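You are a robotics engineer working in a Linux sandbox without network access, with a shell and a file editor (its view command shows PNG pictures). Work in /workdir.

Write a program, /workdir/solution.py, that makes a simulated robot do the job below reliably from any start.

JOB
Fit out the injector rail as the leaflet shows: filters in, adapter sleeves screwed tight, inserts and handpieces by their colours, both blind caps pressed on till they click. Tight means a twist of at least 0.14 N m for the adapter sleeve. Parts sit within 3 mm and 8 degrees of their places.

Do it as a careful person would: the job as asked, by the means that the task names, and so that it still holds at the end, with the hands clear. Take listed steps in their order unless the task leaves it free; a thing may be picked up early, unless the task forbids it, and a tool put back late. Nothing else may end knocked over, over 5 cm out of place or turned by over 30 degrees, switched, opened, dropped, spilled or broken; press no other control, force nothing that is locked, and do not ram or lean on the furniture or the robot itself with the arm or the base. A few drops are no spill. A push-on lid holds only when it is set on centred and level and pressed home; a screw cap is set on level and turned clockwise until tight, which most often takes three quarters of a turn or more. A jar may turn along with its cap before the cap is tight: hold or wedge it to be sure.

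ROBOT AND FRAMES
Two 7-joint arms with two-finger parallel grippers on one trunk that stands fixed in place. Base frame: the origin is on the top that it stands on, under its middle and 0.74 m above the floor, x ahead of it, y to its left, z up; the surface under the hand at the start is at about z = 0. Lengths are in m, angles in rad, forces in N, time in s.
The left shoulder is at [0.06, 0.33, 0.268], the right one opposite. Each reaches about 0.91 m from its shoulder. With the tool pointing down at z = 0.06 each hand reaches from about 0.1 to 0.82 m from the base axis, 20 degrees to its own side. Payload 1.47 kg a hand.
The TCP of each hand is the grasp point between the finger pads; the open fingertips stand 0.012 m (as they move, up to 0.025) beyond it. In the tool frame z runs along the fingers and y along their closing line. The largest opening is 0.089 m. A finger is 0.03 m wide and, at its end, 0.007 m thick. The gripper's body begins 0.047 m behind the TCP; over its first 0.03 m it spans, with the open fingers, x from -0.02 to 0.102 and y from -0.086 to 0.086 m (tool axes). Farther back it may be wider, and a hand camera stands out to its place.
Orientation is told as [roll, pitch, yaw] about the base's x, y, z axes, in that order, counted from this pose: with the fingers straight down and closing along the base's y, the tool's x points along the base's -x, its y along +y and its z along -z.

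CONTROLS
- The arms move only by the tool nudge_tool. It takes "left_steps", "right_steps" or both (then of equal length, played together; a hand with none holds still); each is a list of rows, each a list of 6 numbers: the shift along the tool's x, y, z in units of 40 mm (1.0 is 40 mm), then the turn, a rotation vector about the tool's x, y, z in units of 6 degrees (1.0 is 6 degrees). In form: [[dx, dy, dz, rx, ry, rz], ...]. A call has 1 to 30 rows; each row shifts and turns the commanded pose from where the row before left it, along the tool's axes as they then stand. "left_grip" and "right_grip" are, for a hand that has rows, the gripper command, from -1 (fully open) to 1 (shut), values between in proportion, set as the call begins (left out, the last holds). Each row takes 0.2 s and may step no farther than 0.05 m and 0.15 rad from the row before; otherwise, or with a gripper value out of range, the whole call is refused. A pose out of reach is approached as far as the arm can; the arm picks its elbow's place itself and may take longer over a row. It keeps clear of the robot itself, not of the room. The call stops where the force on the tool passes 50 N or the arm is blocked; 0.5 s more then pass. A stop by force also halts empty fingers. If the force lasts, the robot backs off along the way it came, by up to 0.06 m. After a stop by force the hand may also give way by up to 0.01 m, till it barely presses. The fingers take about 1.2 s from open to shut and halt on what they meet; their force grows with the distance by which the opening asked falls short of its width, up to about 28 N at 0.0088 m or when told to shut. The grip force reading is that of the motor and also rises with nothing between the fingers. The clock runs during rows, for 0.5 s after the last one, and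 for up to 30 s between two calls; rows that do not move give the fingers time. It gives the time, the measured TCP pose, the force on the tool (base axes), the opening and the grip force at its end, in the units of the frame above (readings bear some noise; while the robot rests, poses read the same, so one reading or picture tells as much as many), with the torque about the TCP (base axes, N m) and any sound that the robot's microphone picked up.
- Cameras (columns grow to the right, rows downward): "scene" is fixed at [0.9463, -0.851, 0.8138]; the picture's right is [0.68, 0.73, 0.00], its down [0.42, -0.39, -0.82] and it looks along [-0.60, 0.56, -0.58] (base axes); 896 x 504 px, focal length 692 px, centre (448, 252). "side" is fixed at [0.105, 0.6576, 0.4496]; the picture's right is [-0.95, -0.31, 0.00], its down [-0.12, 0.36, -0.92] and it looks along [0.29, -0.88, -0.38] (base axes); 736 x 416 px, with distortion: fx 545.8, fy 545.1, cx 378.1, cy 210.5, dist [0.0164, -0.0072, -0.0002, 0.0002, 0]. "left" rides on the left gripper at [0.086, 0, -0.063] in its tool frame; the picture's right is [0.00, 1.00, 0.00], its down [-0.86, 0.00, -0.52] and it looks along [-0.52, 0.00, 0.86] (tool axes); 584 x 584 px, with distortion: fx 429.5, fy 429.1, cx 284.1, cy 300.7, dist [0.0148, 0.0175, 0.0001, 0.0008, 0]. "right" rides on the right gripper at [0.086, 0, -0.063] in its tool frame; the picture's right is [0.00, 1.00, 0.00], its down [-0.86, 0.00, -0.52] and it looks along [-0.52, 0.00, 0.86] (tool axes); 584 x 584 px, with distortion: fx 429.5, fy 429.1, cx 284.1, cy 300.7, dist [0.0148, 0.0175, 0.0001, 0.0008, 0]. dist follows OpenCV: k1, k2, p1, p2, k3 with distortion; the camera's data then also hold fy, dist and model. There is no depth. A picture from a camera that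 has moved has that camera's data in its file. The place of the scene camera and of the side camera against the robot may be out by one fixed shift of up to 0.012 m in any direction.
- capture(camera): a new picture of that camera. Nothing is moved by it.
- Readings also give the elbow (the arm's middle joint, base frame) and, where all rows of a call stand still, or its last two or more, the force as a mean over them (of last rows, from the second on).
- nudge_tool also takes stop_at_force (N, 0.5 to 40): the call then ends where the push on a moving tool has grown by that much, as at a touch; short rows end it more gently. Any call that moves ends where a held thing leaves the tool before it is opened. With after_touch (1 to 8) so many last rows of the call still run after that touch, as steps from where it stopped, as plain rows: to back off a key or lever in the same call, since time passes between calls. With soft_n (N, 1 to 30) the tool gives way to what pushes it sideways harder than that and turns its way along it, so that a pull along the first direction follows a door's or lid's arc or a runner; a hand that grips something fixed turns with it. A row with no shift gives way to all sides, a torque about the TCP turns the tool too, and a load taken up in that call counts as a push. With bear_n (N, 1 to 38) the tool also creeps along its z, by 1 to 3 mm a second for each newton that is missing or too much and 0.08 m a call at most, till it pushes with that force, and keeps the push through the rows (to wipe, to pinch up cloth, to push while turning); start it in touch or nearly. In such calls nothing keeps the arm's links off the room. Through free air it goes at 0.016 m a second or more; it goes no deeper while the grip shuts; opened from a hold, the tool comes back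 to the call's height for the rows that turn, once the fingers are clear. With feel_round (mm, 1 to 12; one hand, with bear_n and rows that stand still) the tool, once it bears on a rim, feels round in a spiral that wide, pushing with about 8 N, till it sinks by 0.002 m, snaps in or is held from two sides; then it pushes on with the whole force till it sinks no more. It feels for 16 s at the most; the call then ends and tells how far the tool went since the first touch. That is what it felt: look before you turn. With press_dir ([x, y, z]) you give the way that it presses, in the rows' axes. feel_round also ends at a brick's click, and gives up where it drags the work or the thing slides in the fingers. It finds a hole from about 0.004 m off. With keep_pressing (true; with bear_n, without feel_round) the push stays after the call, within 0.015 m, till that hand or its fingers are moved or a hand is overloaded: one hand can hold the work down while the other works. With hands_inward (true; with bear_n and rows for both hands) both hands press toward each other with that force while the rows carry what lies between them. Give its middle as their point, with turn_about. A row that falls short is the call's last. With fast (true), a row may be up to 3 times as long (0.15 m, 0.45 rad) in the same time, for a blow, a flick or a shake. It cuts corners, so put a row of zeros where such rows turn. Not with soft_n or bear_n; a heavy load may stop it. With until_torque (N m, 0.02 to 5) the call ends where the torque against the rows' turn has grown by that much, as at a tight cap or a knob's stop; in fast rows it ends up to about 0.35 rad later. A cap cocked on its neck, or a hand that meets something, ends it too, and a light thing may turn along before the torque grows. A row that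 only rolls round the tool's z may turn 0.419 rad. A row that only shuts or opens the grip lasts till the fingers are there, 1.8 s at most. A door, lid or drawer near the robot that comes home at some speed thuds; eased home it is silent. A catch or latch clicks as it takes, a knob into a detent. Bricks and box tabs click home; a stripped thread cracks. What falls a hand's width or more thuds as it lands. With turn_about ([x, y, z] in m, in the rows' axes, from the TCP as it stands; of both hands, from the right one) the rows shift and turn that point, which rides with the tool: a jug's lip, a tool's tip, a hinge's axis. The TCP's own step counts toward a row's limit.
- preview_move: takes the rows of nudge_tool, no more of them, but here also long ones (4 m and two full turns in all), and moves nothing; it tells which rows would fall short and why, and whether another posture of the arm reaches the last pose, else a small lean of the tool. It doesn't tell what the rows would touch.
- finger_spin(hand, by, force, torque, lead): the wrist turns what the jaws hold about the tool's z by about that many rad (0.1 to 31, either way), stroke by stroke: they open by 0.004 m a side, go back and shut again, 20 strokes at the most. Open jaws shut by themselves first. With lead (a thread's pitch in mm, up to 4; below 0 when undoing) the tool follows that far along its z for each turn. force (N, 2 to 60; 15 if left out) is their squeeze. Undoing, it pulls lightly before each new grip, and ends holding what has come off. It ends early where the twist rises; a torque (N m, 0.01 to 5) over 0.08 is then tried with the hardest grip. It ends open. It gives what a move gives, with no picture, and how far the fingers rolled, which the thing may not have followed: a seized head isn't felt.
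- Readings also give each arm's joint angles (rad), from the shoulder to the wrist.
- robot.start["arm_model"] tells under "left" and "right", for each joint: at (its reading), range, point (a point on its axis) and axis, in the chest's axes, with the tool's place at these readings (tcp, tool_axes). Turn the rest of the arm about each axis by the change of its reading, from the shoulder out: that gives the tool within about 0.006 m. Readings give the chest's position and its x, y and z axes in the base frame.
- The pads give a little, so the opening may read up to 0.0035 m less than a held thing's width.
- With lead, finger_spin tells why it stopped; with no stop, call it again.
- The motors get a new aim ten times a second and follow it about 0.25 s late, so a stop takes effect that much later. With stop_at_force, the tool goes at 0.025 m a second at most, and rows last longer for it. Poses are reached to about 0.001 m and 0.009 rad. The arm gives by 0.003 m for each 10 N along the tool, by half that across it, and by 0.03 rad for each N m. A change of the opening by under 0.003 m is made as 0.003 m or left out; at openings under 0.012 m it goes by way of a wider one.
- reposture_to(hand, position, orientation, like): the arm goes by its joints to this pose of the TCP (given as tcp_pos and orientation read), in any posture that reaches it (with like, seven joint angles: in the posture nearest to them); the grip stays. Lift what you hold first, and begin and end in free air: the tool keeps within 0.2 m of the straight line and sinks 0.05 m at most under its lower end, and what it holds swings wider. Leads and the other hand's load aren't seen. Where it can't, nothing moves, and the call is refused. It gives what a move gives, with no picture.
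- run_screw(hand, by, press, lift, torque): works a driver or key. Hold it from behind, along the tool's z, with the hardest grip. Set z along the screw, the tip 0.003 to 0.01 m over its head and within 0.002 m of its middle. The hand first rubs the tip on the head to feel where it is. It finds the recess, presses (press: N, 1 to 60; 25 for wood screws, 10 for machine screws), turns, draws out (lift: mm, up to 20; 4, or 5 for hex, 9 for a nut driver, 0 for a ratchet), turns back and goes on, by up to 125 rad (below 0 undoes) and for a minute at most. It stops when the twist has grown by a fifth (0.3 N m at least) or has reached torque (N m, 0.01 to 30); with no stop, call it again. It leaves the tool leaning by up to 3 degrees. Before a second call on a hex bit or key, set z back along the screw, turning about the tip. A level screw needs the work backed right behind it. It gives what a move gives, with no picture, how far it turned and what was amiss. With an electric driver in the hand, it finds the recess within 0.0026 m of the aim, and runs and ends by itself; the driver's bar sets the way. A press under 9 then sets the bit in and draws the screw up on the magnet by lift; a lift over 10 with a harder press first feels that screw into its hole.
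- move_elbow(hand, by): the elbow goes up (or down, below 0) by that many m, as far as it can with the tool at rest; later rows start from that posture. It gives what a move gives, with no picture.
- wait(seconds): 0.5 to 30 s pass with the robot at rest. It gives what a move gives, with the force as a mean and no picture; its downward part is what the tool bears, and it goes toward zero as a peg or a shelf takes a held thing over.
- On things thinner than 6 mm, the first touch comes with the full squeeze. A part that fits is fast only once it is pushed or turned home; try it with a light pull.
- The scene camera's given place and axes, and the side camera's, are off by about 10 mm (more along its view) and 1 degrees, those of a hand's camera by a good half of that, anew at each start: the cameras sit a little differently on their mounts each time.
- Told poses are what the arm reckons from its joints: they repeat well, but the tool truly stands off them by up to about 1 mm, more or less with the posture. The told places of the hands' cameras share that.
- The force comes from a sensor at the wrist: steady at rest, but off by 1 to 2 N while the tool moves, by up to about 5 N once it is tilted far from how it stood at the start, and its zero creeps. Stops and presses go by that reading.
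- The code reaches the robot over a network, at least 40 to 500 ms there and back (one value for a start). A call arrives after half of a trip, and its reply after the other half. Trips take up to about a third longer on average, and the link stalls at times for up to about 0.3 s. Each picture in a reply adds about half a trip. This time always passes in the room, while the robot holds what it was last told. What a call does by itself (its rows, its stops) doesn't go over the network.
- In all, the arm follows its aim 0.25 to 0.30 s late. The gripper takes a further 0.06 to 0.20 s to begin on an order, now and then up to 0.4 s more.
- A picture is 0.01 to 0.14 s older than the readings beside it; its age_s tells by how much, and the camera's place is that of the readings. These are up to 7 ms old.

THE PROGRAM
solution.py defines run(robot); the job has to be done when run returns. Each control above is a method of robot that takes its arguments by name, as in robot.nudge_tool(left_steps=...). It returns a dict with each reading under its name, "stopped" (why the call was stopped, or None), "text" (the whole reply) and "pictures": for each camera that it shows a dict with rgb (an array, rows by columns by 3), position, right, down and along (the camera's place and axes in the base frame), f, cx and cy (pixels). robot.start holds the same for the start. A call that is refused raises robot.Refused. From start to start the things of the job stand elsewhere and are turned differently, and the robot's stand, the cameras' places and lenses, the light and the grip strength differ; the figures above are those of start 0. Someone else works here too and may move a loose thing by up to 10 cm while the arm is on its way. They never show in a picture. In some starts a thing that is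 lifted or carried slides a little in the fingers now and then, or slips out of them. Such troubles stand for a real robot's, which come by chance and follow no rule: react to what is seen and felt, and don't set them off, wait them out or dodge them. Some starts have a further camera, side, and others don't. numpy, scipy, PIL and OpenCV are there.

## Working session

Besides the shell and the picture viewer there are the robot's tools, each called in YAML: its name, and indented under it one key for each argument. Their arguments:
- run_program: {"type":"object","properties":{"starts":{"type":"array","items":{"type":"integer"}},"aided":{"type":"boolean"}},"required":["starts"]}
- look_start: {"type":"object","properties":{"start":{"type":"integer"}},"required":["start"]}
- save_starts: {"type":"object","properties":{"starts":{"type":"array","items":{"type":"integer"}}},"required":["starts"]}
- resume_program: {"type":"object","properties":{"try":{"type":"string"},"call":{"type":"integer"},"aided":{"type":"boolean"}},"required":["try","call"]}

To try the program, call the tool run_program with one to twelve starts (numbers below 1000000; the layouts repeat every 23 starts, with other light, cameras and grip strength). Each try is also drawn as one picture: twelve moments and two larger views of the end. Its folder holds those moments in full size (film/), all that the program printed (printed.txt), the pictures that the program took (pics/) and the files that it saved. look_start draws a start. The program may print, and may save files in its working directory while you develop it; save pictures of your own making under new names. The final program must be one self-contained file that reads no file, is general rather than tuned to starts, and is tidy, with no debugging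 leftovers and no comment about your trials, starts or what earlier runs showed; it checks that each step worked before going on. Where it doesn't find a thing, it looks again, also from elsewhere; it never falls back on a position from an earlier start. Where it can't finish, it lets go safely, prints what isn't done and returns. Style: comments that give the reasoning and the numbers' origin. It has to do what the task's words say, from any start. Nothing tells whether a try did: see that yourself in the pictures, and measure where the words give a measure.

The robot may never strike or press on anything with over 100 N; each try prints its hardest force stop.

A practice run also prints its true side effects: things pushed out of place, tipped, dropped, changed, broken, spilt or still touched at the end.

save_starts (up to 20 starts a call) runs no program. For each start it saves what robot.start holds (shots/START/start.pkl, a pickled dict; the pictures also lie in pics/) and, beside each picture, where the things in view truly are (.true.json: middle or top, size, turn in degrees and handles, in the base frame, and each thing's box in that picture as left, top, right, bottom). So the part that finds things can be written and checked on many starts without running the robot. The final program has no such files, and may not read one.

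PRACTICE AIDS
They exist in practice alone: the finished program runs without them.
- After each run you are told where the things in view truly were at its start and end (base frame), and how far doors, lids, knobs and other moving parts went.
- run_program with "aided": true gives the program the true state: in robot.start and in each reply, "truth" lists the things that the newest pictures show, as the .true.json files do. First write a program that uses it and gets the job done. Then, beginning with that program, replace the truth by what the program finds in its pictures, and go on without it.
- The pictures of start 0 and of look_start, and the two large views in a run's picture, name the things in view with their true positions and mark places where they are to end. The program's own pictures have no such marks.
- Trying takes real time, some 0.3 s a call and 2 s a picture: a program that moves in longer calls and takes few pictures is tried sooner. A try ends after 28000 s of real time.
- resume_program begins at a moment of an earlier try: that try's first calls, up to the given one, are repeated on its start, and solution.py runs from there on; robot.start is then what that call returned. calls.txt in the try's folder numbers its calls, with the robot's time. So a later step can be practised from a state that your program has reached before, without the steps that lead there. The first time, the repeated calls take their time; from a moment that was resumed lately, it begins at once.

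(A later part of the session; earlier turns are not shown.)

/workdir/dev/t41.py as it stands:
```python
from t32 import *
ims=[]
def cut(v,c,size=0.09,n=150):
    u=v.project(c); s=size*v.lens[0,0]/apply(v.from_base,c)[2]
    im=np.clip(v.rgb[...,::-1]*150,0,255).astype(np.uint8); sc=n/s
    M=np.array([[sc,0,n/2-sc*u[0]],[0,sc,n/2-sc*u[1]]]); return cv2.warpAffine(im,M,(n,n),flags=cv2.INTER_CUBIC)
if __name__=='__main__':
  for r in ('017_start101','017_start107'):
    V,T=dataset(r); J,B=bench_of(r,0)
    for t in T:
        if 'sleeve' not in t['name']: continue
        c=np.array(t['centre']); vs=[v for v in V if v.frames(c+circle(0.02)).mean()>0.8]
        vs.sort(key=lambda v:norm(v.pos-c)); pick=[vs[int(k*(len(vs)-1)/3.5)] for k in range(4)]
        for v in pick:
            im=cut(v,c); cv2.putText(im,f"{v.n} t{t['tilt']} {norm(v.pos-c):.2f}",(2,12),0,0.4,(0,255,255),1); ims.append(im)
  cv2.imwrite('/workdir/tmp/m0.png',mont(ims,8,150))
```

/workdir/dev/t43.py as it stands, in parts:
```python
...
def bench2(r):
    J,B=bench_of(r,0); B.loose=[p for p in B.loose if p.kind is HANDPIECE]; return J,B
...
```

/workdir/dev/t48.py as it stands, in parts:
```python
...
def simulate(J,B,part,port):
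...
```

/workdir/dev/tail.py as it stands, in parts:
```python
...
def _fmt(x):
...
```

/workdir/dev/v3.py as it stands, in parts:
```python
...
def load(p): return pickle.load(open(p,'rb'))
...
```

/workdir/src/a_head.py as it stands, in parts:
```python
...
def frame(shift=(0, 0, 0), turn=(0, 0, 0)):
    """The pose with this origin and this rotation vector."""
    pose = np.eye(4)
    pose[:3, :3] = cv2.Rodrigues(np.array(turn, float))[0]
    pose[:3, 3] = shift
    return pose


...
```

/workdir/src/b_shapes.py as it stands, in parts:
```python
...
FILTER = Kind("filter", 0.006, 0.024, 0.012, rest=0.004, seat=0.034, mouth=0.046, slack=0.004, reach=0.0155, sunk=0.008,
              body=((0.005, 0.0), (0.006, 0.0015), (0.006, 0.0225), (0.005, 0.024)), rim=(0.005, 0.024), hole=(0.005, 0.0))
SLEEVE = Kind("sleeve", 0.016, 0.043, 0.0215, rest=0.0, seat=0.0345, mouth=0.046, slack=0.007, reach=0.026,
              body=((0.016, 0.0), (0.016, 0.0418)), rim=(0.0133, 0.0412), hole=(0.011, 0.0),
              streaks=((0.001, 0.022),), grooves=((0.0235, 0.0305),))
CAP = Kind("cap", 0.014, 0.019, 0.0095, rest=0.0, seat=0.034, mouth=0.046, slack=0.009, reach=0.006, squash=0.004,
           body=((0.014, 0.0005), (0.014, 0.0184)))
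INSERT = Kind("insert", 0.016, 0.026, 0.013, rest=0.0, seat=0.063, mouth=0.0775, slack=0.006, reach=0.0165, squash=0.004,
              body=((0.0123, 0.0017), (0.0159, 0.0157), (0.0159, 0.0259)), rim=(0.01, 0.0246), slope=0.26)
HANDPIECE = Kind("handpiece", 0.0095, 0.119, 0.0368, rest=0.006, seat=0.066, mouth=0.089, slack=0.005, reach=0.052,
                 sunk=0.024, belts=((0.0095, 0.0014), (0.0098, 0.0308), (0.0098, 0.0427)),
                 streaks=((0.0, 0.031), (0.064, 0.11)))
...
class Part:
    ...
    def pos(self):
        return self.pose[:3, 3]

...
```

```bash
cd /workdir && cat src/i_job.py
```

```text
# ---------------------------------------------------------------------------------------------
# The job
# ---------------------------------------------------------------------------------------------

class Job:
    def __init__(self, robot):
        self.arms = [Arm(robot, "left"), Arm(robot, "right")]
        self.arm = None         # the arm that is at work; the other one is parked
        self.bench = Bench(self.arms)
        self.planner = None
        self.colours = None     # of the four middle ports
        self.missed = None      # where a part was last missed or lost
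        self.doubted = []       # where a part seemed to be, and a close look did not show it
        self.steps = []         # (kind, colour, port), in the leaflet's order
        self.done = {}          # for each step that is done, its part

    def bring(self, arm, pose):
        """Takes an empty hand to a pose high above the bench."""
        if self.arm not in (None, arm):
            self.arm.park()
        self.arm = arm
        arm.rise()
        arm.reposture(pose)

    # ---- Looking round ----

    def look_from(self, spot, pitch, yaw=None):
        """A picture from 0.42 above this spot, by the arm and the turn of the wrist that come easiest; or None."""
        options = []
        poses = [tool_pose([*spot[:2], 0.42], turn, pitch) @ frame(-CAMERA[:3, 3]) for turn in YAWS]
        points = np.array([apply(pose, hand_points(WIDEST)) for pose in poses])
        free = clearance(points, self.bench.robot + self.bench.boards) > 0.03
        for arm in self.arms:
            leeway = np.where(free, arm.leeway(poses), -1)
            costs = 0.6 * (arm is not self.arm) + 2 * (apart(spot, arm.base * [1, -1, 1]) < 0.3) - np.minimum(leeway, 0.6)
            costs += 0 if yaw is None else abs((YAWS - yaw + np.pi) % (2 * np.pi) - np.pi)
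            options += [(cost, arm, pose) for cost, pose, left in zip(costs, poses, leeway) if left > 0.1]
        for _, arm, pose in sorted(options, key=lambda option: option[0])[:12:4]:
            try:
                self.bring(arm, pose)
            except Setback:
                continue
            if arm.width < 0.08:
                arm.open_to(WIDEST)
            return arm.look()
        return None

    def calibrate(self, arm, rail):
        """Four pictures from over the rail's middle, each at another opening and a quarter turn on."""
        middle, views = rail[:3, 3], []
        azimuth, _ = arm.bearing(rail)
        self.bring(arm, tool_pose(middle + UP * TRAVEL, azimuth + np.pi / 4))
        for quarter, width in enumerate((WIDEST, 0.065, 0.045, 0.03)):
            arm.open_to(width)
            arm.reposture(tool_pose(middle + UP * 0.19, azimuth + np.pi / 4 + quarter * np.pi / 2))
            views.append(arm.look())
        arm.mount, rail = mount_and_rail(views, mount_from_fingers(views), rail)
        for view in views:
            view.set_mount(arm.mount)
        return rail, views

    def survey_rail(self):
        """Finds the rail, calibrates both cameras over it and reads its labels."""
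        for spot in grid([0.26, 0.4, 0.15], [-0.2, 0.0, -0.1, 0.1, -0.3, 0.25]):
            view = self.look_from(spot, 0.35, np.pi / 2)
            rail = view and find_rail(view)
            if rail is None:
                continue
            try:
                rails, views = {}, []
                for arm in sorted(self.arms, key=lambda arm: arm is not self.arm):
                    rails[arm], seen = self.calibrate(arm, rail)
                    rail, views = rails[arm], views + seen
            except Setback:
                continue
            for side in (np.eye(4), frame(turn=UP * np.pi)):
                self.colours = read_labels(views, rail @ side)
                if self.colours:
                    self.bench.rail = rail @ side
                    self.bench.ports = {arm: apply(rails[arm] @ side, PORTS) for arm in self.arms}
                    return
        raise Setback("the rail with its four coloured labels was not found")

    def survey_parts(self):
        """Slanting pictures along the rail show the parts, the handpieces' bands and the leaflet behind them."""
        bench, rail = self.bench, self.bench.rail
        stations = np.linspace(-0.3, 0.3, 5) * np.sign((rail[:3, 3] - self.arm.base) @ rail[:3, 1])
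        views = [self.look_from(apply(rail, [-0.1, y, 0]), 0.17, yaw_of(rail)) for y in stations]
        views = [view for view in views if view]
        leaflet = find_leaflet(views)
        if leaflet:
            bench.boards = [block(leaflet[0] @ frame([0.049, 0, 0]), 0.05, leaflet[1], -0.01, 0.31)]
        for view in views:
            bench.note(view)
        bench.add_holders()

    def search(self, kind, colour):
        """The waiting parts of this sort. While fewer are known than needed, it looks from more and more places."""
        bench = self.bench
        needed = (sum(step[:2] == (kind, colour) for step in self.steps)
                  - sum((part.kind, part.colour) == (kind, colour) for part in bench.fitted))
        near = bench.rail[:3, 3] if self.missed is None else self.missed
        spots = apply(bench.rail, grid([-0.3, -0.08, 0.12], [-0.48, -0.26, 0, 0.26, 0.48], [0]))
        for spot in [near] + sorted(spots, key=lambda spot: apart(spot, near)):
            if sum(all(apart(part.mark, place) > 0.015 for place in self.doubted)
                   for part in bench.waiting(kind, colour)) >= needed:
                break
            bench.fallen.add(kind)
            view = self.look_from(spot, 0.4, yaw_of(bench.rail))
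            if view:
                bench.note(view, kind, colour)
        return bench.waiting(kind, colour)

    def sits(self, kind, colour, port, proud=0.0):
        """Whether such a part sits on the port or so much above, as seen from where the hand is or from either side."""
        bench = self.bench
        for y in (None, -0.08, 0.08):
            spot = None if y is None else apply(bench.rail, PORTS[port] + [-0.15, y, 0])
            view = self.arm.look() if y is None else self.look_from(spot, 0.2, yaw_of(bench.rail))
            target = bench.seated(self.arm, kind, colour, port)
            seen = view and locate(bench.screened(view, bench.on_port(port)), target.at(raised(target.pose, proud)), 0.004)
            if seen and apart(seen.pos, target.pos) < 0.0025 + proud / 2:
                return True
        return False

    # ---- Moving one part ----

    def look_closely(self, move):
        """Corrects the move by a close picture of its part."""
        part, bench = move.part, self.bench
        view = bench.screened(move.arm.look(), bench.itself(part))
        # From afar, a fallen sleeve is known to 0.012 and other parts to 0.005.
        seen = either_way_up(view, part, 0.014) if part.kind in bench.fallen else locate(view, part, 0.008)
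        bench.loose.remove(part)
        if seen is None:
            self.missed = part.mark
            self.doubted.append(part.mark)
            raise Setback("it is not where it was")
        move.part = seen
        bench.loose.append(seen)
        if norm(turn_between(part.pose, seen.pose)) > 0.7 or not self.planner.can_take(move):
            raise Upset("it does not lie as it seemed to from afar")

    def take(self, move):
        """Looks at the part from above and from close by, and shuts the fingers on it; gives the way on."""
        arm, kind, bench = move.arm, move.part.kind, self.bench
        out, top = way_out(move.part, move.grip)
        self.bring(arm, top)
        bench.note(arm.look())
        if move.part not in bench.loose or not self.planner.can_take(move):
            raise Upset("things have been moved")
        way = next((way for way in islice(self.planner.routes(move), 6) if arm.can([out, move.grip, *way, move.goal])), None)
        if way is None:
            raise Setback(f"the {arm.side} arm can't reach all of the way")
        arm.open_to(move.opening)
        before = standoff(move.part, move.grip)
        try:
            arm.go(out, before)
            self.look_closely(move)
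        except Setback:
            arm.move(out)
            raise
        try:
            if arm.feel(backed(move.grip, 0.02), move.grip) and norm((arm.pose - move.grip)[:3, 3]) > 0.003:
                raise Setback("the fingers met something on the way down")
            move.held = inv(arm.pose) @ move.part.pose
            move.held[1, 3] -= apply(move.held, UP * kind.middle)[1]    # the pads centre it
            arm.open_to(move.hold)
            # The pads give by up to 3.5 mm, the handpieces taper, and rubber gives by more than is asked at times.
            if not (arm.holding and -0.006 - kind.squash < arm.width - move.width < 0.002):
                raise Setback("the fingers did not close on it")
        except Setback:
            arm.open_to(move.opening)
            arm.move(backed(move.grip, 0.02), before, out)
            raise
        bench.loose.remove(move.part)
        return [lifted(move.part, arm.aim)] + way[1:]

    def line_up(self, move):
        """Measures the part in the fingers, and its port by what lies right under it."""
        arm, bench, port = move.arm, self.bench, move.port
        view = bench.screened(arm.look(), [] if port is None else bench.on_port(port))
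        move.held = inv(view.hand) @ see_held(view, move.part.at(view.hand @ move.held)).pose
        if port is None:
            return
        expected, below = bench.ports[arm][port], bench.on_port(port)
        if not below:
            middle = port_near(view, expected, 0.003)
        else:
            # A filter has play in its port and shows its middle poorly.
            top = bench.seated(arm, below[-1].kind, below[-1].colour, port)
            seen = top.kind is not FILTER and locate(view, top, 0.003)
            middle = seen.pos if seen and apart(seen.pos, expected) < 0.003 else None
        if middle is not None:
            bench.ports[arm][port, :2] = move.target.pose[:2, 3] = middle[:2]

    def set_in(self, move):
        """Lowers the held part until it rests in or on its seat; from the second try on it feels round a rim."""
        arm, kind = move.arm, move.part.kind
        for attempt in range(4):
            self.line_up(move)
            arm.go(raised(move.goal, move.hover), step=0.015)
            arm.feel(raised(move.goal, -0.004))
            if not arm.holding:
                break
            if attempt > 0 and arm.pose[2, 3] - move.goal[2, 3] > kind.slack:
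                arm.press(8, feel_round=4)
            if arm.pose[2, 3] - move.goal[2, 3] < kind.slack:
                return
            arm.go(raised(move.goal, move.hover), step=0.015)
        raise Setback("it does not go in")

    def set_down(self, move):
        """Lowers the held part until it touches the bench."""
        if move.target.stance == UPRIGHT:
            self.line_up(move)
        move.arm.go(raised(move.goal, move.hover), step=0.015)
        move.arm.feel(raised(move.goal, -0.015))

    def let_go(self, move, part):
        """Opens the hand and draws it back from the part, which is left as given."""
        arm = move.arm
        # A slim part that stands free topples at a touch, so the fingers leave it more air.
        arm.open_to(max(move.opening, 0.05 * (part.stance == UPRIGHT and part.pos[2] < 0.002 and bool(part.kind.sunk))))
        arm.move(standoff(part, arm.aim), step=0.02)
        arm.aim = arm.pose

    def put_back(self, move, way):
        """Back the way it came and down by touch, since it may hang lower than it did."""
        arm = move.arm
        reached = int(np.argmin([norm((pose - arm.pose)[:3, 3]) for pose in way]))
        if reached > 0:
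            arm.move(*way[reached:0:-1])
        arm.feel(way[0], move.grip)
        self.let_go(move, move.part)
        arm.move(way_out(move.part, arm.aim)[0])
        self.bench.loose.append(move.part)

    def transfer(self, move):
        """Takes the part and brings it to rest at its target, still held."""
        arm, way = move.arm, self.take(move)
        width = arm.width
        try:
            if not move.hover:
                arm.feel(move.goal, force=10)
                return
            arm.go(way[0], step=0.015)
            if arm.width < width - 0.001:
                raise Upset("it slid in the fingers")
            arm.go(*way[1:])
            if move.port is None:
                self.set_down(move)
            else:
                self.set_in(move)
        except Setback:
            arm.open_to(move.hold)    # fingers that are following a sliding part get there first
            if arm.holding:
                self.put_back(move, way)
                raise
            self.missed = arm.pose[:3, 3]
            arm.open_to(move.opening)
            raise Loss("it slipped out of the fingers") from None

    # ---- Making it fast ----

    def screw(self, move, afresh):
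        """Takes the sleeve again, centred on its port, and turns it tight. Its thread takes three turns of 1.5 mm."""
        arm = move.arm
        arm.open_to(move.opening)
        arm.go(grip_pose(SLEEVE, move.target.pos + UP * 0.004, yaw_of(arm.aim)), step=0.015)
        arm.open_to(0)
        if afresh:
            arm.spin(-13.0, -1.5)
            arm.open_to(0)
        arm.press(6)
        tight = any(arm.spin(13.0, 1.5) for _ in range(3))
        self.let_go(move, move.target)
        return tight

    def press_on(self, move, force):
        """Presses on the part's top with the shut fingertips; gives how far that then stands above its place."""
        arm = move.arm
        pose = backed(tool_pose(move.target.pos + UP * move.part.kind.height, yaw_of(arm.aim)), tip_depth(0))
        arm.open_to(0)
        arm.go(raised(pose, 0.02), step=0.015)
        arm.feel(raised(pose, -0.004))
        if force:
            arm.press(force)
            arm.move(raised(pose, 0.015), step=0.015)
            arm.feel(raised(pose, -0.004))
        gap = arm.pose[2, 3] - pose[2, 3]
        arm.move(raised(pose, 0.05))
        arm.open_to(move.opening)
        return gap

    def fasten(self, move):
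        """Makes the part fast and lets go of it; whether it went home."""
        kind = move.part.kind
        if kind in (FILTER, HANDPIECE):
            move.arm.press(5 if kind is FILTER else 12)
            self.let_go(move, move.target)
            return True
        if kind is not SLEEVE and move.arm.holding:
            self.let_go(move, move.target)
        for attempt in range(3):
            try:
                tight = kind is not SLEEVE or self.screw(move, afresh=attempt > 0)
                # A cap snaps on under 35 N at the most. One that has not stands over 4 mm high, as does a cocked sleeve.
                if self.press_on(move, {SLEEVE: 0, CAP: 38, INSERT: 15}[kind]) < 0.003 and tight:
                    return True
            except Setback as setback:
                print(f"{move.part}: {setback}")
                self.let_go(move, move.target)
        return False

    # ---- The steps ----

    def see_heading(self, part):
        """Finds which way a handpiece faces that has been stood on the bench, from straight above."""
        if self.look_from(part.pos, 0.4):
            low = raised(self.arm.aim, -0.13)
            if np.isfinite(self.planner.costs(self.arm, [[self.arm.aim, low]], WIDEST, [])[0]):
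                self.arm.move(low)
            part.pose = seen_from_above(self.arm.look(), part)

    def fell_into_place(self, move):
        """Whether a part that has left the fingers is on its port all the same; if so, the hand comes back over it."""
        kind = move.part.kind
        if move.port is None or not self.sits(kind, move.part.colour, move.port, kind.slack / 2 * (not kind.sunk)):
            return False
        out, top = way_out(move.target, move.goal)
        self.bring(move.arm, top)
        move.arm.open_to(move.opening)
        move.arm.go(out, standoff(move.target, move.goal))
        return True

    def attempt(self, move):
        """Carries out the move. Gives whether its part went home, or None if it has not come onto the port."""
        try:
            self.transfer(move)
        except Loss as loss:
            print(f"{move.part}: {loss}")
            self.bench.fallen.add(move.part.kind)
            if not self.fell_into_place(move):
                return None
            return bool(move.part.kind.sunk) or self.fasten(move)    # filters and handpieces fit loosely
        if move.port is not None:
            return self.fasten(move)
        self.let_go(move, move.target)
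        self.bench.loose.append(move.target)
        self.planner.detours += move.target.stance == move.part.stance
        return None

    def fit(self, kind, colour, port):
        """Brings a part to the port and makes it fast, with as many moves and new tries as that takes."""
        bench, move = self.bench, None
        self.planner, self.doubted = Planner(self.arms, bench, port), []
        bench.wanted = {step[0] for step in self.steps if step not in self.done}
        bench.loose = [part for part in bench.loose if part.kind in bench.wanted]   # the rest are stale entries
        for _ in range(20):
            parts = self.search(kind, colour)
            for part in parts:
                shifted = move and part is move.target and move.part.stance == UPRIGHT
                if kind is HANDPIECE and part.stance == UPRIGHT and part.pos[2] < 0.002 and not shifted:
                    self.see_heading(part)
            move = self.planner.next_move(parts, self.arm)
            if move is None:
                if not parts or self.doubted:
                    return
                self.doubted = [part.mark for part in parts]    # what can't be taken may be a look-alike
                continue
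            try:
                home = self.attempt(move)
            except Setback as setback:
                print(f"{move.part}: {setback}")
                self.planner.failed += [move] * (not isinstance(setback, Upset))
                continue
            if home is not None and self.sits(kind, colour, port):
                bench.fitted.append(bench.seated(self.arm, kind, colour, port))
                if home:
                    self.done[kind, colour, port] = bench.fitted[-1]
                return

    def fit_all(self, kind):
        """All steps with this kind of part, and once more those that failed. Nothing goes on top of a failed step."""
        for step in 2 * [step for step in self.steps if step[0] is kind]:
            below = [other for other in self.steps[:self.steps.index(step)] if other[2] == step[2]]
            if all(other in self.done for other in below) and len(self.bench.on_port(step[2])) == len(below):
                self.fit(*step)

    def work(self):
        for arm in self.arms[::-1]:
            arm.move(raised(arm.aim, max(0.0, 0.36 - arm.aim[2, 3])))
            arm.park()
        self.survey_rail()
        self.survey_parts()
        middle = list(enumerate(self.colours, start=1))
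        self.steps = [(kind, "", port) for kind in (FILTER, SLEEVE) for port, _ in middle] + [(CAP, "", 0), (CAP, "", 5)]
        self.steps += [(kind, colour, port) for kind in (INSERT, HANDPIECE) for port, colour in middle]
        for kind in (FILTER, SLEEVE, CAP, INSERT, HANDPIECE):
            self.fit_all(kind)
        self.finish()

    def finish(self):
        """The handpieces only stand in their inserts, so all of them get a last look from the front."""
        self.look_from(apply(self.bench.rail, [-0.15, 0, 0]), 0.2, yaw_of(self.bench.rail))
        for step in [step for step in self.done if step[0] is HANDPIECE]:
            if not self.sits(*step):
                self.bench.fitted.remove(self.done.pop(step))
                self.fit(*step)
        for kind, colour, port in self.steps:
            if (kind, colour, port) not in self.done:
                print(f"Not done: the {colour} {kind.name} on port {port + 1}".replace("  ", " "))
        self.arm.park()


def run(robot):
    try:
        Job(robot).work()
    except Setback as setback:
        print(f"Stopped, with empty hands: {setback}")
```

```bash
cd /workdir && cat dev/t48.py dev/tail.py dev/resume.py dev/v3.py dev/cut.sh; ls runs | tail -30; ls tmp/*.pkl
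```

```text
from t43 import *
src=open('/workdir/dev/tail.py').read(); exec(src[src.index('def _ypr'):src.index('def _wrap')])
def simulate(J,B,part,port):
    P=Planner(J.arms,B,port); arm=None
    for _ in range(5):
        t=time.time(); m=P.next_move([part],arm)
        if m is None: print('   NONE',_fmt(part)); break
        way=next(P.routes(m),None); arm=m.arm
        print('  ',_fmt(m),'' if way else 'NO ROUTE',f'{time.time()-t:.0f}s',flush=True)
        B.loose.remove(part)
        if m.port is not None: return
        P.detours+=m.target.stance==part.stance; part=m.target; B.loose.append(part)
if __name__=='__main__':
    r=sys.argv[1]; V,T=dataset(r,lambda l:l['hand'][2,3]>0.25 and l['n']<=223); J,B=bench2(r)
    into,half,ro=B.boards[0]; B.boards=[(frame([-0.002,0,0])@into,half,ro)]
    for v in V:
        B.note(v)
        for sort in [(FILTER,''),(SLEEVE,''),(CAP,'')]+[(INSERT,c) for c in HUES]:
            F=B.note(v,*sort)
    pickle.dump(([(p.kind.name,p.colour,p.pose,p.score) for p in B.loose],B.clearings),open(f'/workdir/tmp/scene_{r}.pkl','wb'))
    print(r,len(B.clearings),'clearings')
    for p in B.loose: 
        if p.kind is not HANDPIECE: print(_fmt(p))


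# ================= development logging (not part of the final program) =================
import sys as _sys, pickle as _pickle, time as _time, traceback as _tb
np.set_printoptions(precision=4, suppress=True, linewidth=200)
_run, _LOG = run, []
_out = None
def log(*a): print(*a, file=_out, flush=True)
class _Proxy:
    def __init__(s, r): s._r = r; s.n = 0; s.start = r.start; s.Refused = r.Refused; s.clock = 0
    def __getattr__(s, name):
        f = getattr(s._r, name)
        def call(**k):
            s.n += 1
            who = '/'.join(x.name for x in _tb.extract_stack()[-6:-1] if x.name not in ('nudge', 'move', 'wrapped', 'run', '<module>'))
            try: d = f(**k)
            except s.Refused as e:
                log(s.n, name, who, 'REFUSED', e); raise
            if name == 'capture': s.truth = d.get('truth')
            if name == 'preview_move' and 'fall short' in d['text']: log(s.n, 'preview', d['text'][:400].replace('\n', ' | '))
            if name in ('capture', 'preview_move'): return d
            side = k.get('hand') or ('left' if 'left_steps' in k else 'right')
            opts = {a: (round(b, 2) if isinstance(b, float) else b) for a, b in k.items() if a not in ('hand', 'position', 'orientation', 'like', 'press_dir') and not a.endswith('steps')}
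            s.clock = d['clock']
            log(s.n, f"{d['clock']:.0f}s", side[0], who[-40:], opts or '', np.array(d[side + '_tcp_pos']), 'w', d[side + '_width'], d[side + '_grip_force'], 'F', np.array(d[side + '_contact_force']),
                'q7', round(d[side + '_joint angles'][6], 1), (d.get('stopped') or '')[:150], d.get('heard') or '', *[f'{x}={d[x]}' for x in ('fingers rolled', 'strokes') if x in d])
            return d
        return call
_look = Arm.look
def _look2(self):
    v = _look(self); v.n = self.robot.n
    _LOG.append(dict(n=v.n, truth=self.robot.truth, side=self.side, hand=v.hand, w=v.width, mount=self.mount, aim=self.aim, who=[x.name for x in _tb.extract_stack()[-4:-1]]))
    log(v.n, '  look', self.side[0], 'pose-aim', np.round((self.pose - self.aim)[:3, 3] * 1e3, 1), np.round(turn_between(self.aim, self.pose) * 1e3, 0))
    return v
Arm.look = _look2
def _ypr(p): return f'y{np.degrees(yaw_of(p)):.0f}p{np.degrees(np.arcsin(p[2, 0])):.0f}r{np.degrees(np.arcsin(p[2, 1])):.0f}'
def _fmt(x):
    if isinstance(x, Part): return f'<{x} {x.pos if x.stance == 1 else x.mark} {x.score:.2f}' + (f' {" ~^"[1 - x.stance]}h{np.degrees(x.heading):.0f} t{np.degrees(np.arcsin(np.clip(x.pose[2, 2], -1, 1))):.0f}' if x.kind is HANDPIECE or x.stance != 1 else '') + '>'
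    if isinstance(x, Move): return f'Move({x.arm.side} {_fmt(x.part)} {_ypr(x.grip)} -> {_fmt(x.target)} {_ypr(x.goal)} w {x.width:.3f} hover {x.hover:.3f})'
    if isinstance(x, list) and len(x) > 10 and isinstance(x[0], np.ndarray): return f'way(z {x[3][2, 3]:.3f} mid {x[len(x) // 2][:2, 3]})'
    if isinstance(x, np.ndarray) and x.shape == (4, 4): return f'{x[:3, 3]}r{np.round(cv2.Rodrigues(x[:3, :3].copy())[0].ravel(), 3)}'
    if isinstance(x, (list, tuple)): return '(' + ' '.join(map(_fmt, x)) + ')'
    if isinstance(x, View): return 'view'
    if isinstance(x, Kind): return x.name
    if isinstance(x, Arm): return x.side
    if isinstance(x, float): return f'{x:.4f}'
    return '' if isinstance(x, (Job, Bench, Planner)) else str(x)
def _wrap(owner, name, args=True):
    f = getattr(owner, name, None) if owner else globals().get(name)
    if f is None: return
    def wrapped(*a, **k):
        inner = any(x.name in ('find_parts', 'find_fallen') for x in _tb.extract_stack()[-10:])
        t = _time.process_time()
        try: r = f(*a, **k)
        except Setback as e:
            log('    ', name, 'SETBACK', e); raise
        if not inner: log('    ', name, _fmt(a) if args else '', '->', _fmt(r), f'{_time.process_time() - t:.1f}s')
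        return r
    if owner: setattr(owner, name, wrapped)
    else: globals()[name] = wrapped
for _n in ('find_rail', 'mount_and_rail', 'read_labels', 'find_leaflet'): _wrap(None, _n, False)
for _n in ('locate', 'see_held'): _wrap(None, _n)
for _n in ('fit', 'take', 'set_in', 'screw', 'press_on', 'sits', 'put_back', 'transfer', 'see_heading', 'search', 'fell_into_place'): _wrap(Job, _n, _n in ('fit', 'sits', 'see_heading'))
_wrap(Planner, 'next_move')
_SNAPS = {}
def _snap(J):
    B = J.bench; P = lambda ps: [(p.kind.name, p.colour, p.pose.copy(), p.score) for p in ps]
    return dict(loose=P(B.loose), fitted=P(B.fitted), holders=B.holders, boards=B.boards, clearings=set(B.clearings), ports={a.side: p.copy() for a, p in B.ports.items()})
def _restore(J, S):
    B = J.bench; K = {k.name: k for k in (FILTER, SLEEVE, CAP, INSERT, HANDPIECE)}; P = lambda ps: [Part(K[k], c, p, s) for k, c, p, s in ps]
    B.loose, B.fitted, B.holders, B.boards, B.clearings = P(S['loose']), P(S['fitted']), S['holders'], S['boards'], (S['clearings'] if isinstance(S['clearings'],set) else set())
    B.ports = {a: S['ports'][a.side] for a in J.arms}
_fit = Job.fit
def _fit2(self, *a):
    _SNAPS.setdefault(len(self.bench.fitted), dict(_snap(self), call=self.arms[0].robot.n)); _fit(self, *a)
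Job.fit = _fit2
_note = Bench.note
def _note2(self, view, *sort):
    old = list(self.loose); t = _time.process_time(); _note(self, view, *sort)
    log('     note +', _fmt([p for p in self.loose if p not in old]), '-', _fmt([p for p in old if p not in self.loose]), f'{_time.process_time() - t:.1f}s')
Bench.note = _note2
_init = Job.__init__
def _init2(self, robot):
    global _job
    _init(self, robot); _job = self
Job.__init__ = _init2
def run(robot):
    global _out
    _out = open('out.txt', 'w')
    try: _run(_Proxy(robot))
    except Exception: log(_tb.format_exc()); print(_tb.format_exc()[-600:])
    log('loose', _fmt(_job.bench.loose))
    _pickle.dump(dict(views=_LOG, snaps=_SNAPS, rail=_job.bench.rail, mounts={a.side: a.mount for a in _job.arms}), open('log.pkl', 'wb'))
"""resume.py RUN NFITTED body.py : dev solution that restores a job's state from a run's log and runs body(job)."""
import sys,pickle,base64,subprocess,zlib,os
sys.path.insert(0,'/workdir/dev')
RUN,n,body=sys.argv[1],int(sys.argv[2]),open(sys.argv[3]).read()
G=pickle.load(open(f'/workdir/runs/{RUN}/log.pkl','rb')); s=int(RUN.split('start')[1])
st=pickle.load(open(f'/workdir/shots/{s%23}/start.pkl','rb'))
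snap=G.get('snaps',{}).get(n); cache=f'/workdir/tmp/snap_{RUN}_{n}.pkl'
if snap is None and os.path.exists(cache): snap=pickle.load(open(cache,'rb'))
if snap is None:
    from t17 import *
    J,B=surveyed(RUN)
    for k,c,p in steps[:n]:
        part=B.waiting(k,c)[0]; B.loose.remove(part); B.fitted.append(B.seated(J.arms[0],k,c,p))
        if not k.sunk: B.clearings.append(part.pos)
    P = lambda ps: [(p.kind.name, p.colour, p.pose.copy(), p.score) for p in ps]
    snap=dict(loose=P(B.loose), fitted=P(B.fitted), holders=B.holders, boards=B.boards, clearings=list(B.clearings), ports={a.side: p.copy() for a, p in B.ports.items()})
    pickle.dump(snap,open(cache,'wb'))
print('call',snap.get('call'))
state=dict(rail=G['rail'],mounts=G['mounts'],start={k:st[k] for k in ('arm_model','chest position')},snap=snap)
subprocess.run('/workdir/build.sh',stdout=subprocess.DEVNULL,cwd='/workdir')
open('/workdir/solution.py','a').write(f'''
import base64 as _b64, zlib as _zl
_S = _pickle.loads(_zl.decompress(_b64.b64decode({base64.b64encode(zlib.compress(pickle.dumps(state)))!r})))
{body}
def _run(robot):
    robot.start = {{**_S['start'], **robot.start}}
    if 'left_tcp_pos' not in robot.start: robot.start.update(robot.wait(seconds=0.5))
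    J = Job(robot); B = J.bench; B.rail = _S['rail']; J.colours = ['red', 'blue', 'green', 'yellow']
    for a in J.arms: a.mount = _S['mounts'][a.side]
    J.arm = min(J.arms, key=lambda a: abs(a.pose[1, 3] + 0.0))
    middle = list(enumerate(J.colours, start=1))
    J.steps = [(FILTER, "", p) for p, _ in middle] + [(SLEEVE, "", p) for p, _ in middle] + [(CAP, "", 0), (CAP, "", 5)] + [(k, c, p) for k in (INSERT, HANDPIECE) for p, c in middle]
    _restore(J, _S['snap']); J.done = dict(zip(J.steps, B.fitted))
    body(J)
''')
import sys,glob,json; sys.path.insert(0,'/workdir')
for f in sorted(glob.glob('/workdir/src/[a-y]_*.py')): exec(compile(open(f).read(),f,'exec'))
import pickle,time
from tools_mont import mont
np.set_printoptions(precision=4, suppress=True, linewidth=170)
def load(p): return pickle.load(open(p,'rb'))
def show(s,pts=(),scale=1,col=(0,0,255),im=None):
    if im is None: im=cv2.resize(np.clip(s.rgb[...,::-1]*150,0,255).astype(np.uint8),None,fx=scale,fy=scale,interpolation=cv2.INTER_CUBIC)
    for p in pts:
        if np.all(np.abs(p)<2000): cv2.circle(im,(int((p[0]+.5)*scale*16-8),int((p[1]+.5)*scale*16-8)),12,col,-1,cv2.LINE_AA,4)
    return im
def crop(v,part,txt='',n=200):
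    p,t=part_outline(part.kind,apply(inv(part.pose),v.pos)); u=v.project(apply(part.pose,p)); sc=n/max(np.ptp(u,axis=0).max()*1.8,40)
    im=cv2.getRectSubPix(show(v,u,sc),(n,n),tuple(map(float,(u.min(0)+u.max(0))/2*sc))); cv2.putText(im,txt,(2,12),0,0.4,(0,255,255),1); return im
def views_of(L,side,names=None,mount=CAMERA):
    L=[l for l in L if l['side']==side]; rot=lambda p:Rotation.from_matrix(np.c_[p['right'],p['down'],p['along']]).as_matrix()@CAMERA[:3,:3].T
    off=np.median([rot(l['pic']).T@(l['pic']['position']-l['p']) for l in L],0); out=[]
    for l in L:
        if names and l['name'] not in names: continue
        h=np.eye(4); h[:3,:3]=rot(l['pic']); h[:3,3]=l['pic']['position']-h[:3,:3]@off
        v=View(l['pic'],h,l['w'],mount); v.l=l; out.append(v)
    return out
def truth(s):
    T={}
    for f in glob.glob(f'/workdir/shots/{s%23}/pics/*.true.json'):
        d=json.load(open(f)); d=d if isinstance(d,list) else d.get('things',d)
        for t in d: T[t['name'],tuple(t['centre'])]=1
    return list(T)
def picfiles(run): return sorted([f[:-4] for f in glob.glob(f'/workdir/runs/{run}/pics/*.png') if not f.split('/')[-1].startswith('000')],key=lambda f:int(f.split('/')[-1].split('_')[0]))[-len(load(f'/workdir/runs/{run}/log.pkl')['views']):]
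def pic(f):
    d=json.load(open(f+'.json')); d['rgb']=cv2.imread(f+'.png')[...,::-1]; return d
def runviews(run,pred=lambda l:True,final=False):
    G=load(f'/workdir/runs/{run}/log.pkl'); out=[]
    for l,f in zip(G['views'],picfiles(run)):
        if pred(l):
            v=View(pic(f),l['hand'],l['w'],G['mounts'][l['side']] if final else l['mount']); v.l=l; v.n=l['n']; out.append(v)
    return out,G
#!/bin/bash
# cut.sh run from to : compact view of the log between two call numbers
awk -v a=$2 -v b=$3 '$1 ~ /^[0-9]+$/ {n=$1} n>=a && n<=b' /workdir/runs/$1/out.txt | sed -E 's/ +/ /g; s/\[ /[/g; s/ \]/]/g; s/r\[[^]]*\]//g; s/(fit|work)\///g; s/stop_at_force/saf/' | cut -c1-${4:-230}
009_start19
009_start2
009_start22
009_start3
009_start5
009_start7
010_start0
010_start13
010_start17
010_start22
010_start5
010_start8
011_start0
011_start5
012_start101
012_start102
012_start103
012_start104
012_start105
012_start106
012_start107
012_start114
013_start103
014_start103
015_start103
016_start102
016_start114
017_start101
017_start105
017_start107
tmp/cal0.pkl
tmp/cal1.pkl
tmp/cal2.pkl
tmp/mounts.pkl
tmp/rows.pkl
tmp/rows2.pkl
tmp/scene_017_start101.pkl
tmp/scene_017_start107.pkl
tmp/snap_012_start103_14.pkl
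```

```bash
cd /workdir && cat src/e_calibrate.py
```

```text
def find_rail(view):
    """The rail's pose, with x away from the robot, from a row of six evenly spaced port rims; or None."""
    rims = np.array(view.rings(PORTS[0, 2], 0.006, 0.0098, 0.3)[:30])
    best, best_support = None, 0.3
    for a, b in combinations(rims, 2):
        # Before it is calibrated, a camera's scale may be off by 7 %. Glare may hide one of the rims.
        scale = norm(b - a) / 0.3
        if abs(scale - 1) > 0.1 or (norm(np.linspace(a, b, 6)[:, None] - rims, axis=2).min(1) < 0.004).sum() < 5:
            continue
        across = np.cross(b - a, UP)
        across *= np.sign(across @ (a + b))
        rail = frame((a + b) / 2 * [1, 1, 0], UP * np.arctan2(across[1], across[0]))
        # A loose part may stand in line with the ports, so the rail's edges must show at both ends.
        ends = [strokes([[(x, end * 0.13, 0.032), (x, end * 0.18, 0.032)] for x in (-0.02, 0.02)], 0.004) for end in (-1, 1)]
        support = min(view.support(*view.trace(view.from_base @ rail, points * [scale, scale, 1], tangents), 1.5).mean()
                      for points, tangents in ends)
        if support > best_support:
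            best, best_support = rail, support
    return best


def finger_misfit(views, mount, reach):
    """Finds the fingers' edges near where this mount puts them; gives their misfit (pixels) for any mount."""
    matches = []
    for view in views:
        points, tangents = finger_outline(view.width)
        pixels, normals = view.trace(inv(mount), points, tangents)
        found, clear = view.edges(pixels, normals, reach)
        matches.append((points[clear], found[clear], normals[clear]))
    points, found, normals = map(np.vstack, zip(*matches))
    return lambda other: ((views[0].pixels(apply(inv(other), points)) - found) * normals).sum(1)


def mount_from_fingers(views):
    """The camera's pose in the tool frame, from pictures of its own fingers at several openings."""
    # The told place is off by up to 10 mm across the view and 20 mm along it, and its axes by about 0.01 rad.
    across = np.arange(-0.016, 0.0161, 0.0012)
    shifts, support = grid(across, across, np.arange(-0.03, 0.031, 0.003)), 0
    for view in views:
        points, tangents = (rows[::3] for rows in finger_outline(view.width))
        _, normals = view.trace(inv(CAMERA), points, tangents)
        support += view.support(view.pixels(apply(inv(CAMERA), points) - shifts[:, None]), normals, 3).mean(1)
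    x = np.r_[shifts[support.argmax()], 0, 0, 0]
    for reach in (6, 4, 2, 2):
        misfit = finger_misfit(views, CAMERA @ frame(x[:3], x[3:]), reach)
        x = least_squares(lambda y: np.r_[misfit(CAMERA @ frame(y[:3], y[3:])) / 0.3, y[3:] / 0.01], x,
                          loss="cauchy", x_scale=1e-3).x
    return CAMERA @ frame(x[:3], x[3:])


def port_near(view, point, within):
    """The middle of the bare port's rim that this picture shows within that distance of the point, or None."""
    if view.frames(point + circle(0.012)).all():
        for middle in view.rings(point[2], 0.006, 0.0098, 0.35, point, within + 0.015):
            if apart(middle, point) < within:
                return middle
    return None


def mount_and_rail(views, mount, rail):
    """Refines both from pictures of the rail at four turns of the wrist.

    The fingers alone leave the camera's pitch uncertain by 0.01 rad; the ports must stay put while the
    wrist turns, which settles it. The weights are the scatter of each kind of measurement.
    """
    for within in (0.025, 0.006):
        sightings = []
        for view in views:
            view.set_mount(mount)
            for k, point in enumerate(apply(rail, PORTS)):
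                middle = port_near(view, point, within)
                if middle is not None:
                    sightings.append((view, k, view.project(middle)))
        if len({view for view, _, _ in sightings}) < 3 or len({k for _, k, _ in sightings}) < 3:
            raise Setback("too few of the rail's ports showed to calibrate a camera")
        fingers = finger_misfit(views, mount, 2)

        def misfit(x):
            moved, ports = mount @ frame(x[:3], x[3:6]), apply(rail @ frame(x[6:9], UP * x[9]), PORTS)
            seen = [view.pixels(apply(inv(view.hand @ moved), ports[k])) - pixel for view, k, pixel in sightings]
            return np.r_[fingers(moved), np.ravel(seen) / 0.5, x[8] / 0.0006]

        x = least_squares(misfit, np.zeros(10), loss="soft_l1", x_scale=1e-3).x
        mount, rail = mount @ frame(x[:3], x[3:6]), rail @ frame([x[6], x[7], 0], UP * x[9])
    return mount, rail


def read_labels(views, rail):
    """The colours of the labels under the four middle ports, on the rail's -x side; None unless all show."""
    colours = []
    for port in PORTS[1:5]:
        label = apply(rail, grid([-0.0204], port[1] + np.linspace(-0.01, 0.01, 7), [0.017, 0.02, 0.023]))
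        facing = [view for view in views if apply(inv(rail), view.pos)[0] < -0.05]
        votes = {colour: sum(view.at(view.colours[colour], label).sum() for view in facing) for colour in HUES}
        colour = max(votes, key=votes.get)
        if votes[colour] < max(10, 0.7 * sum(votes.values())):
            return None
        colours.append(colour)
    return colours if len(set(colours)) == 4 else None


def textured_points(views):
    """Points in space that two of the pictures show alike; most are print on a leaflet."""
    sift, features, points = cv2.SIFT_create(contrastThreshold=0.03), [], [np.zeros((0, 3))]
    for view in views:
        keys, looks = sift.detectAndCompute(np.uint8(np.clip(150 * view.grey, 0, 255)), np.uint8(view.clear))
        if len(keys) > 2:
            features.append((view, view.rays([key.pt for key in keys]), looks))
    for (a, rays_a, looks_a), (b, rays_b, looks_b) in combinations(features, 2):
        pairs = [(best.queryIdx, best.trainIdx) for best, second in cv2.BFMatcher().knnMatch(looks_a, looks_b, k=2)
                 if best.distance < 0.8 * second.distance]
        if pairs and norm(b.pos - a.pos) > 0.06:
            u, v = rays_a[[i for i, _ in pairs]], rays_b[[j for _, j in pairs]]
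            normal = np.cross(u, v)
            square = (normal ** 2).sum(1) + 1e-12
            depth = (np.cross(b.pos - a.pos, v) * normal).sum(1) / square
            meet = (abs(normal @ (b.pos - a.pos)) < 0.003 * np.sqrt(square)) & (depth > 0.1) & (depth < 0.8)
            points.append(a.pos + u[meet] * depth[meet, None])
    return np.vstack(points)


def find_leaflet(views):
    """The leaning leaflet: its pose (on its lower edge, y along it, z up the sheet) and half width; or None."""
    points = textured_points(views)
    points = points[(points[:, 2] > 0.01) & (points[:, 2] < 0.35)]
    if len(points) < 30:
        return None
    a, b, c = points[np.random.default_rng(0).integers(len(points), size=(3, 2000))]
    normals = np.cross(b - a, c - a)
    normals /= norm(normals, axis=1, keepdims=True) + 1e-12
    on_plane = abs(normals @ points.T - (normals * a).sum(1, keepdims=True)) < 0.004
    on_plane[(abs(normals[:, 2]) < 0.3) | (abs(normals[:, 2]) > 0.7)] = False   # it leans by 17 to 45 degrees
    sheet = points[on_plane[on_plane.sum(1).argmax()]]
    if len(sheet) < 30:
        return None
    middle = sheet.mean(0)
    normal = np.linalg.svd(sheet - middle, full_matrices=False)[2][2]
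    normal *= -np.sign(normal[2])
    pose = frame(middle, UP * np.arctan2(normal[1], normal[0])) @ frame(turn=[0, -np.arcsin(normal[2]), 0])
    ends = np.percentile(apply(inv(pose), sheet)[:, 1], [1, 99])
    # Up to 0.045 of blank margin lies beyond the print.
    return pose @ frame([0, ends.mean(), -middle[2] / pose[2, 2]]), np.ptp(ends) / 2 + 0.045
```

```bash
cd /workdir/dev && cat t43.py t28.py | head -60; cat > t50.py <<'EOF'
from t48 import *
r=sys.argv[1]; J,B=bench2(r)
into,half,ro=B.boards[0]; B.boards=[(frame([-0.002,0,0])@into,half,ro)]
K={k.name:k for k in (FILTER,SLEEVE,CAP,INSERT,HANDPIECE)}
L,C=load(f'/workdir/tmp/scene_{r}.pkl')
B.clearings=C
parts=[Part(K[k],c,p,s) for k,c,p,s in L]
for i,part in enumerate(parts):
    if part.kind is HANDPIECE and part.stance==1: continue
    if part.stance==1 and part.pos[2]>0.002: continue
    B.loose=list(parts)
    print(_fmt(part),flush=True)
    simulate(J,B,part,0 if part.kind is CAP else 2)
EOF
(timeout 550 python3 t50.py 017_start101 > ../tmp/t50a.txt 2>&1 &); timeout 550 python3 t50.py 017_start107 > ../tmp/t50b.txt 2>&1; sleep 5; cut -c1-220 ../tmp/t50a.txt ../tmp/t50b.txt
```

```text
from t41 import *
K={'filter':FILTER,'sleeve':SLEEVE,'insert':INSERT,'cap':CAP}
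CAPS={'017_start101':[([0.350,-0.262,0.01],180),([0.425,-0.06,0.014],90)],'017_start107':[([0.349,-0.022,0.01],180),([0.427,-0.281,0.01],180)]}
def bench2(r):
    J,B=bench_of(r,0); B.loose=[p for p in B.loose if p.kind is HANDPIECE]; return J,B
if __name__=='__main__':
 for name in sys.argv[1:]:
  kind=K[name]
  for r in ('017_start101','017_start107'):
    V,T=dataset(r,lambda l:l['hand'][2,3]>0.25); J,B=bench2(r); T=[t for t in T if name in t['name']] or [dict(centre=c,tilt=t) for c,t in CAPS[r]]; V=V[:8]+V[8::3]
    res={i:[] for i in range(len(T))}; fp=[]; t0=time.time()
    for v in V:
        B.screened(v,B.loose); fixed=B.robot+B.holders+B.rail_blocks()
        F=[p for c in (HUES if kind is INSERT else ['']) for p in find_fallen(v,kind,c) if clearance(p.mark[None],fixed)>kind.radius-0.005]
        for i,t in enumerate(T):
            c=np.array(t['centre']); m=[p for p in F if apart(p.mark,c)<0.013]; F=[p for p in F if p not in m]
            if m: res[i].append('+'.join(f'{"ULI"[1-p.stance]}{np.degrees(p.heading)*(p.stance==0):.0f}/{apart(p.mark,c)*1e3:.0f}/{p.score:.1f}' for p in m))
            elif v.frames(c+circle(0.025)).all() and apart(v.pos,c)<0.23: res[i].append(f'MISS{v.n}'+('' if v.shows(c+circle(0.02)).all() else 's'))
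        fp+=[f'{v.n}:{"ULI"[1-p.stance]}{p.mark[:2].round(2)}{p.score:.2f}' for p in F]
    for i,t in enumerate(T): print(name,t['centre'],t['tilt'],' '.join(res[i]))
    print('FP',len(fp),' '.join(fp[:14]),f'{(time.time()-t0)/len(V):.1f}s')
from v3 import *
import v3
def bench_of(run,n=None):
    G=load(f'/workdir/runs/{run}/log.pkl'); s=int(run.split('start')[1])
    class R: start=load(f'/workdir/shots/{s%23}/start.pkl')
    J=Job(R); B=J.bench; S=G['snaps'][max(G['snaps']) if n is None else n]; B.rail=G['rail']
    K = {k.name: k for k in (FILTER, SLEEVE, CAP, INSERT, HANDPIECE)}; P = lambda ps: [Part(K[k], c, p, s) for k, c, p, s in ps]
    B.loose, B.fitted, B.holders, B.boards, B.clearings = P(S['loose']), P(S['fitted']), S['holders'], S['boards'], (S['clearings'] if isinstance(S['clearings'],set) else set())
    B.ports = {a: S['ports'][a.side] for a in J.arms}
    for a in J.arms: a.mount=G['mounts'][a.side]
    return J,B
if __name__=='__main__':
    J,B=bench_of('015_start103')
    V,G=runviews('015_start103',lambda l:l['n'] in (140,152))
    for v in V:
        B.screened(v,B.loose); print(v.pos,[round(float(clearance(np.array([v.pos]),[b])),4) for b in B.boards])
        for h in (79,79.5,80,80.3,81):
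            p=Part(HANDPIECE,'red',lying_pose(np.array([0.4038,-0.0785,0.0095]),np.radians(h)))
            r=locate(v,p,0.008); print(v.n,h,v.shows(apply(p.pose,part_points(HANDPIECE))).mean(),r and (r.mark,r.score))
Traceback (most recent call last):
  File "/workdir/dev/t50.py", line 12, in <module>
    print(_fmt(part),flush=True)
          ^^^^
NameError: name '_fmt' is not defined
Traceback (most recent call last):
  File "/workdir/dev/t50.py", line 12, in <module>
    print(_fmt(part),flush=True)
          ^^^^
NameError: name '_fmt' is not defined
```

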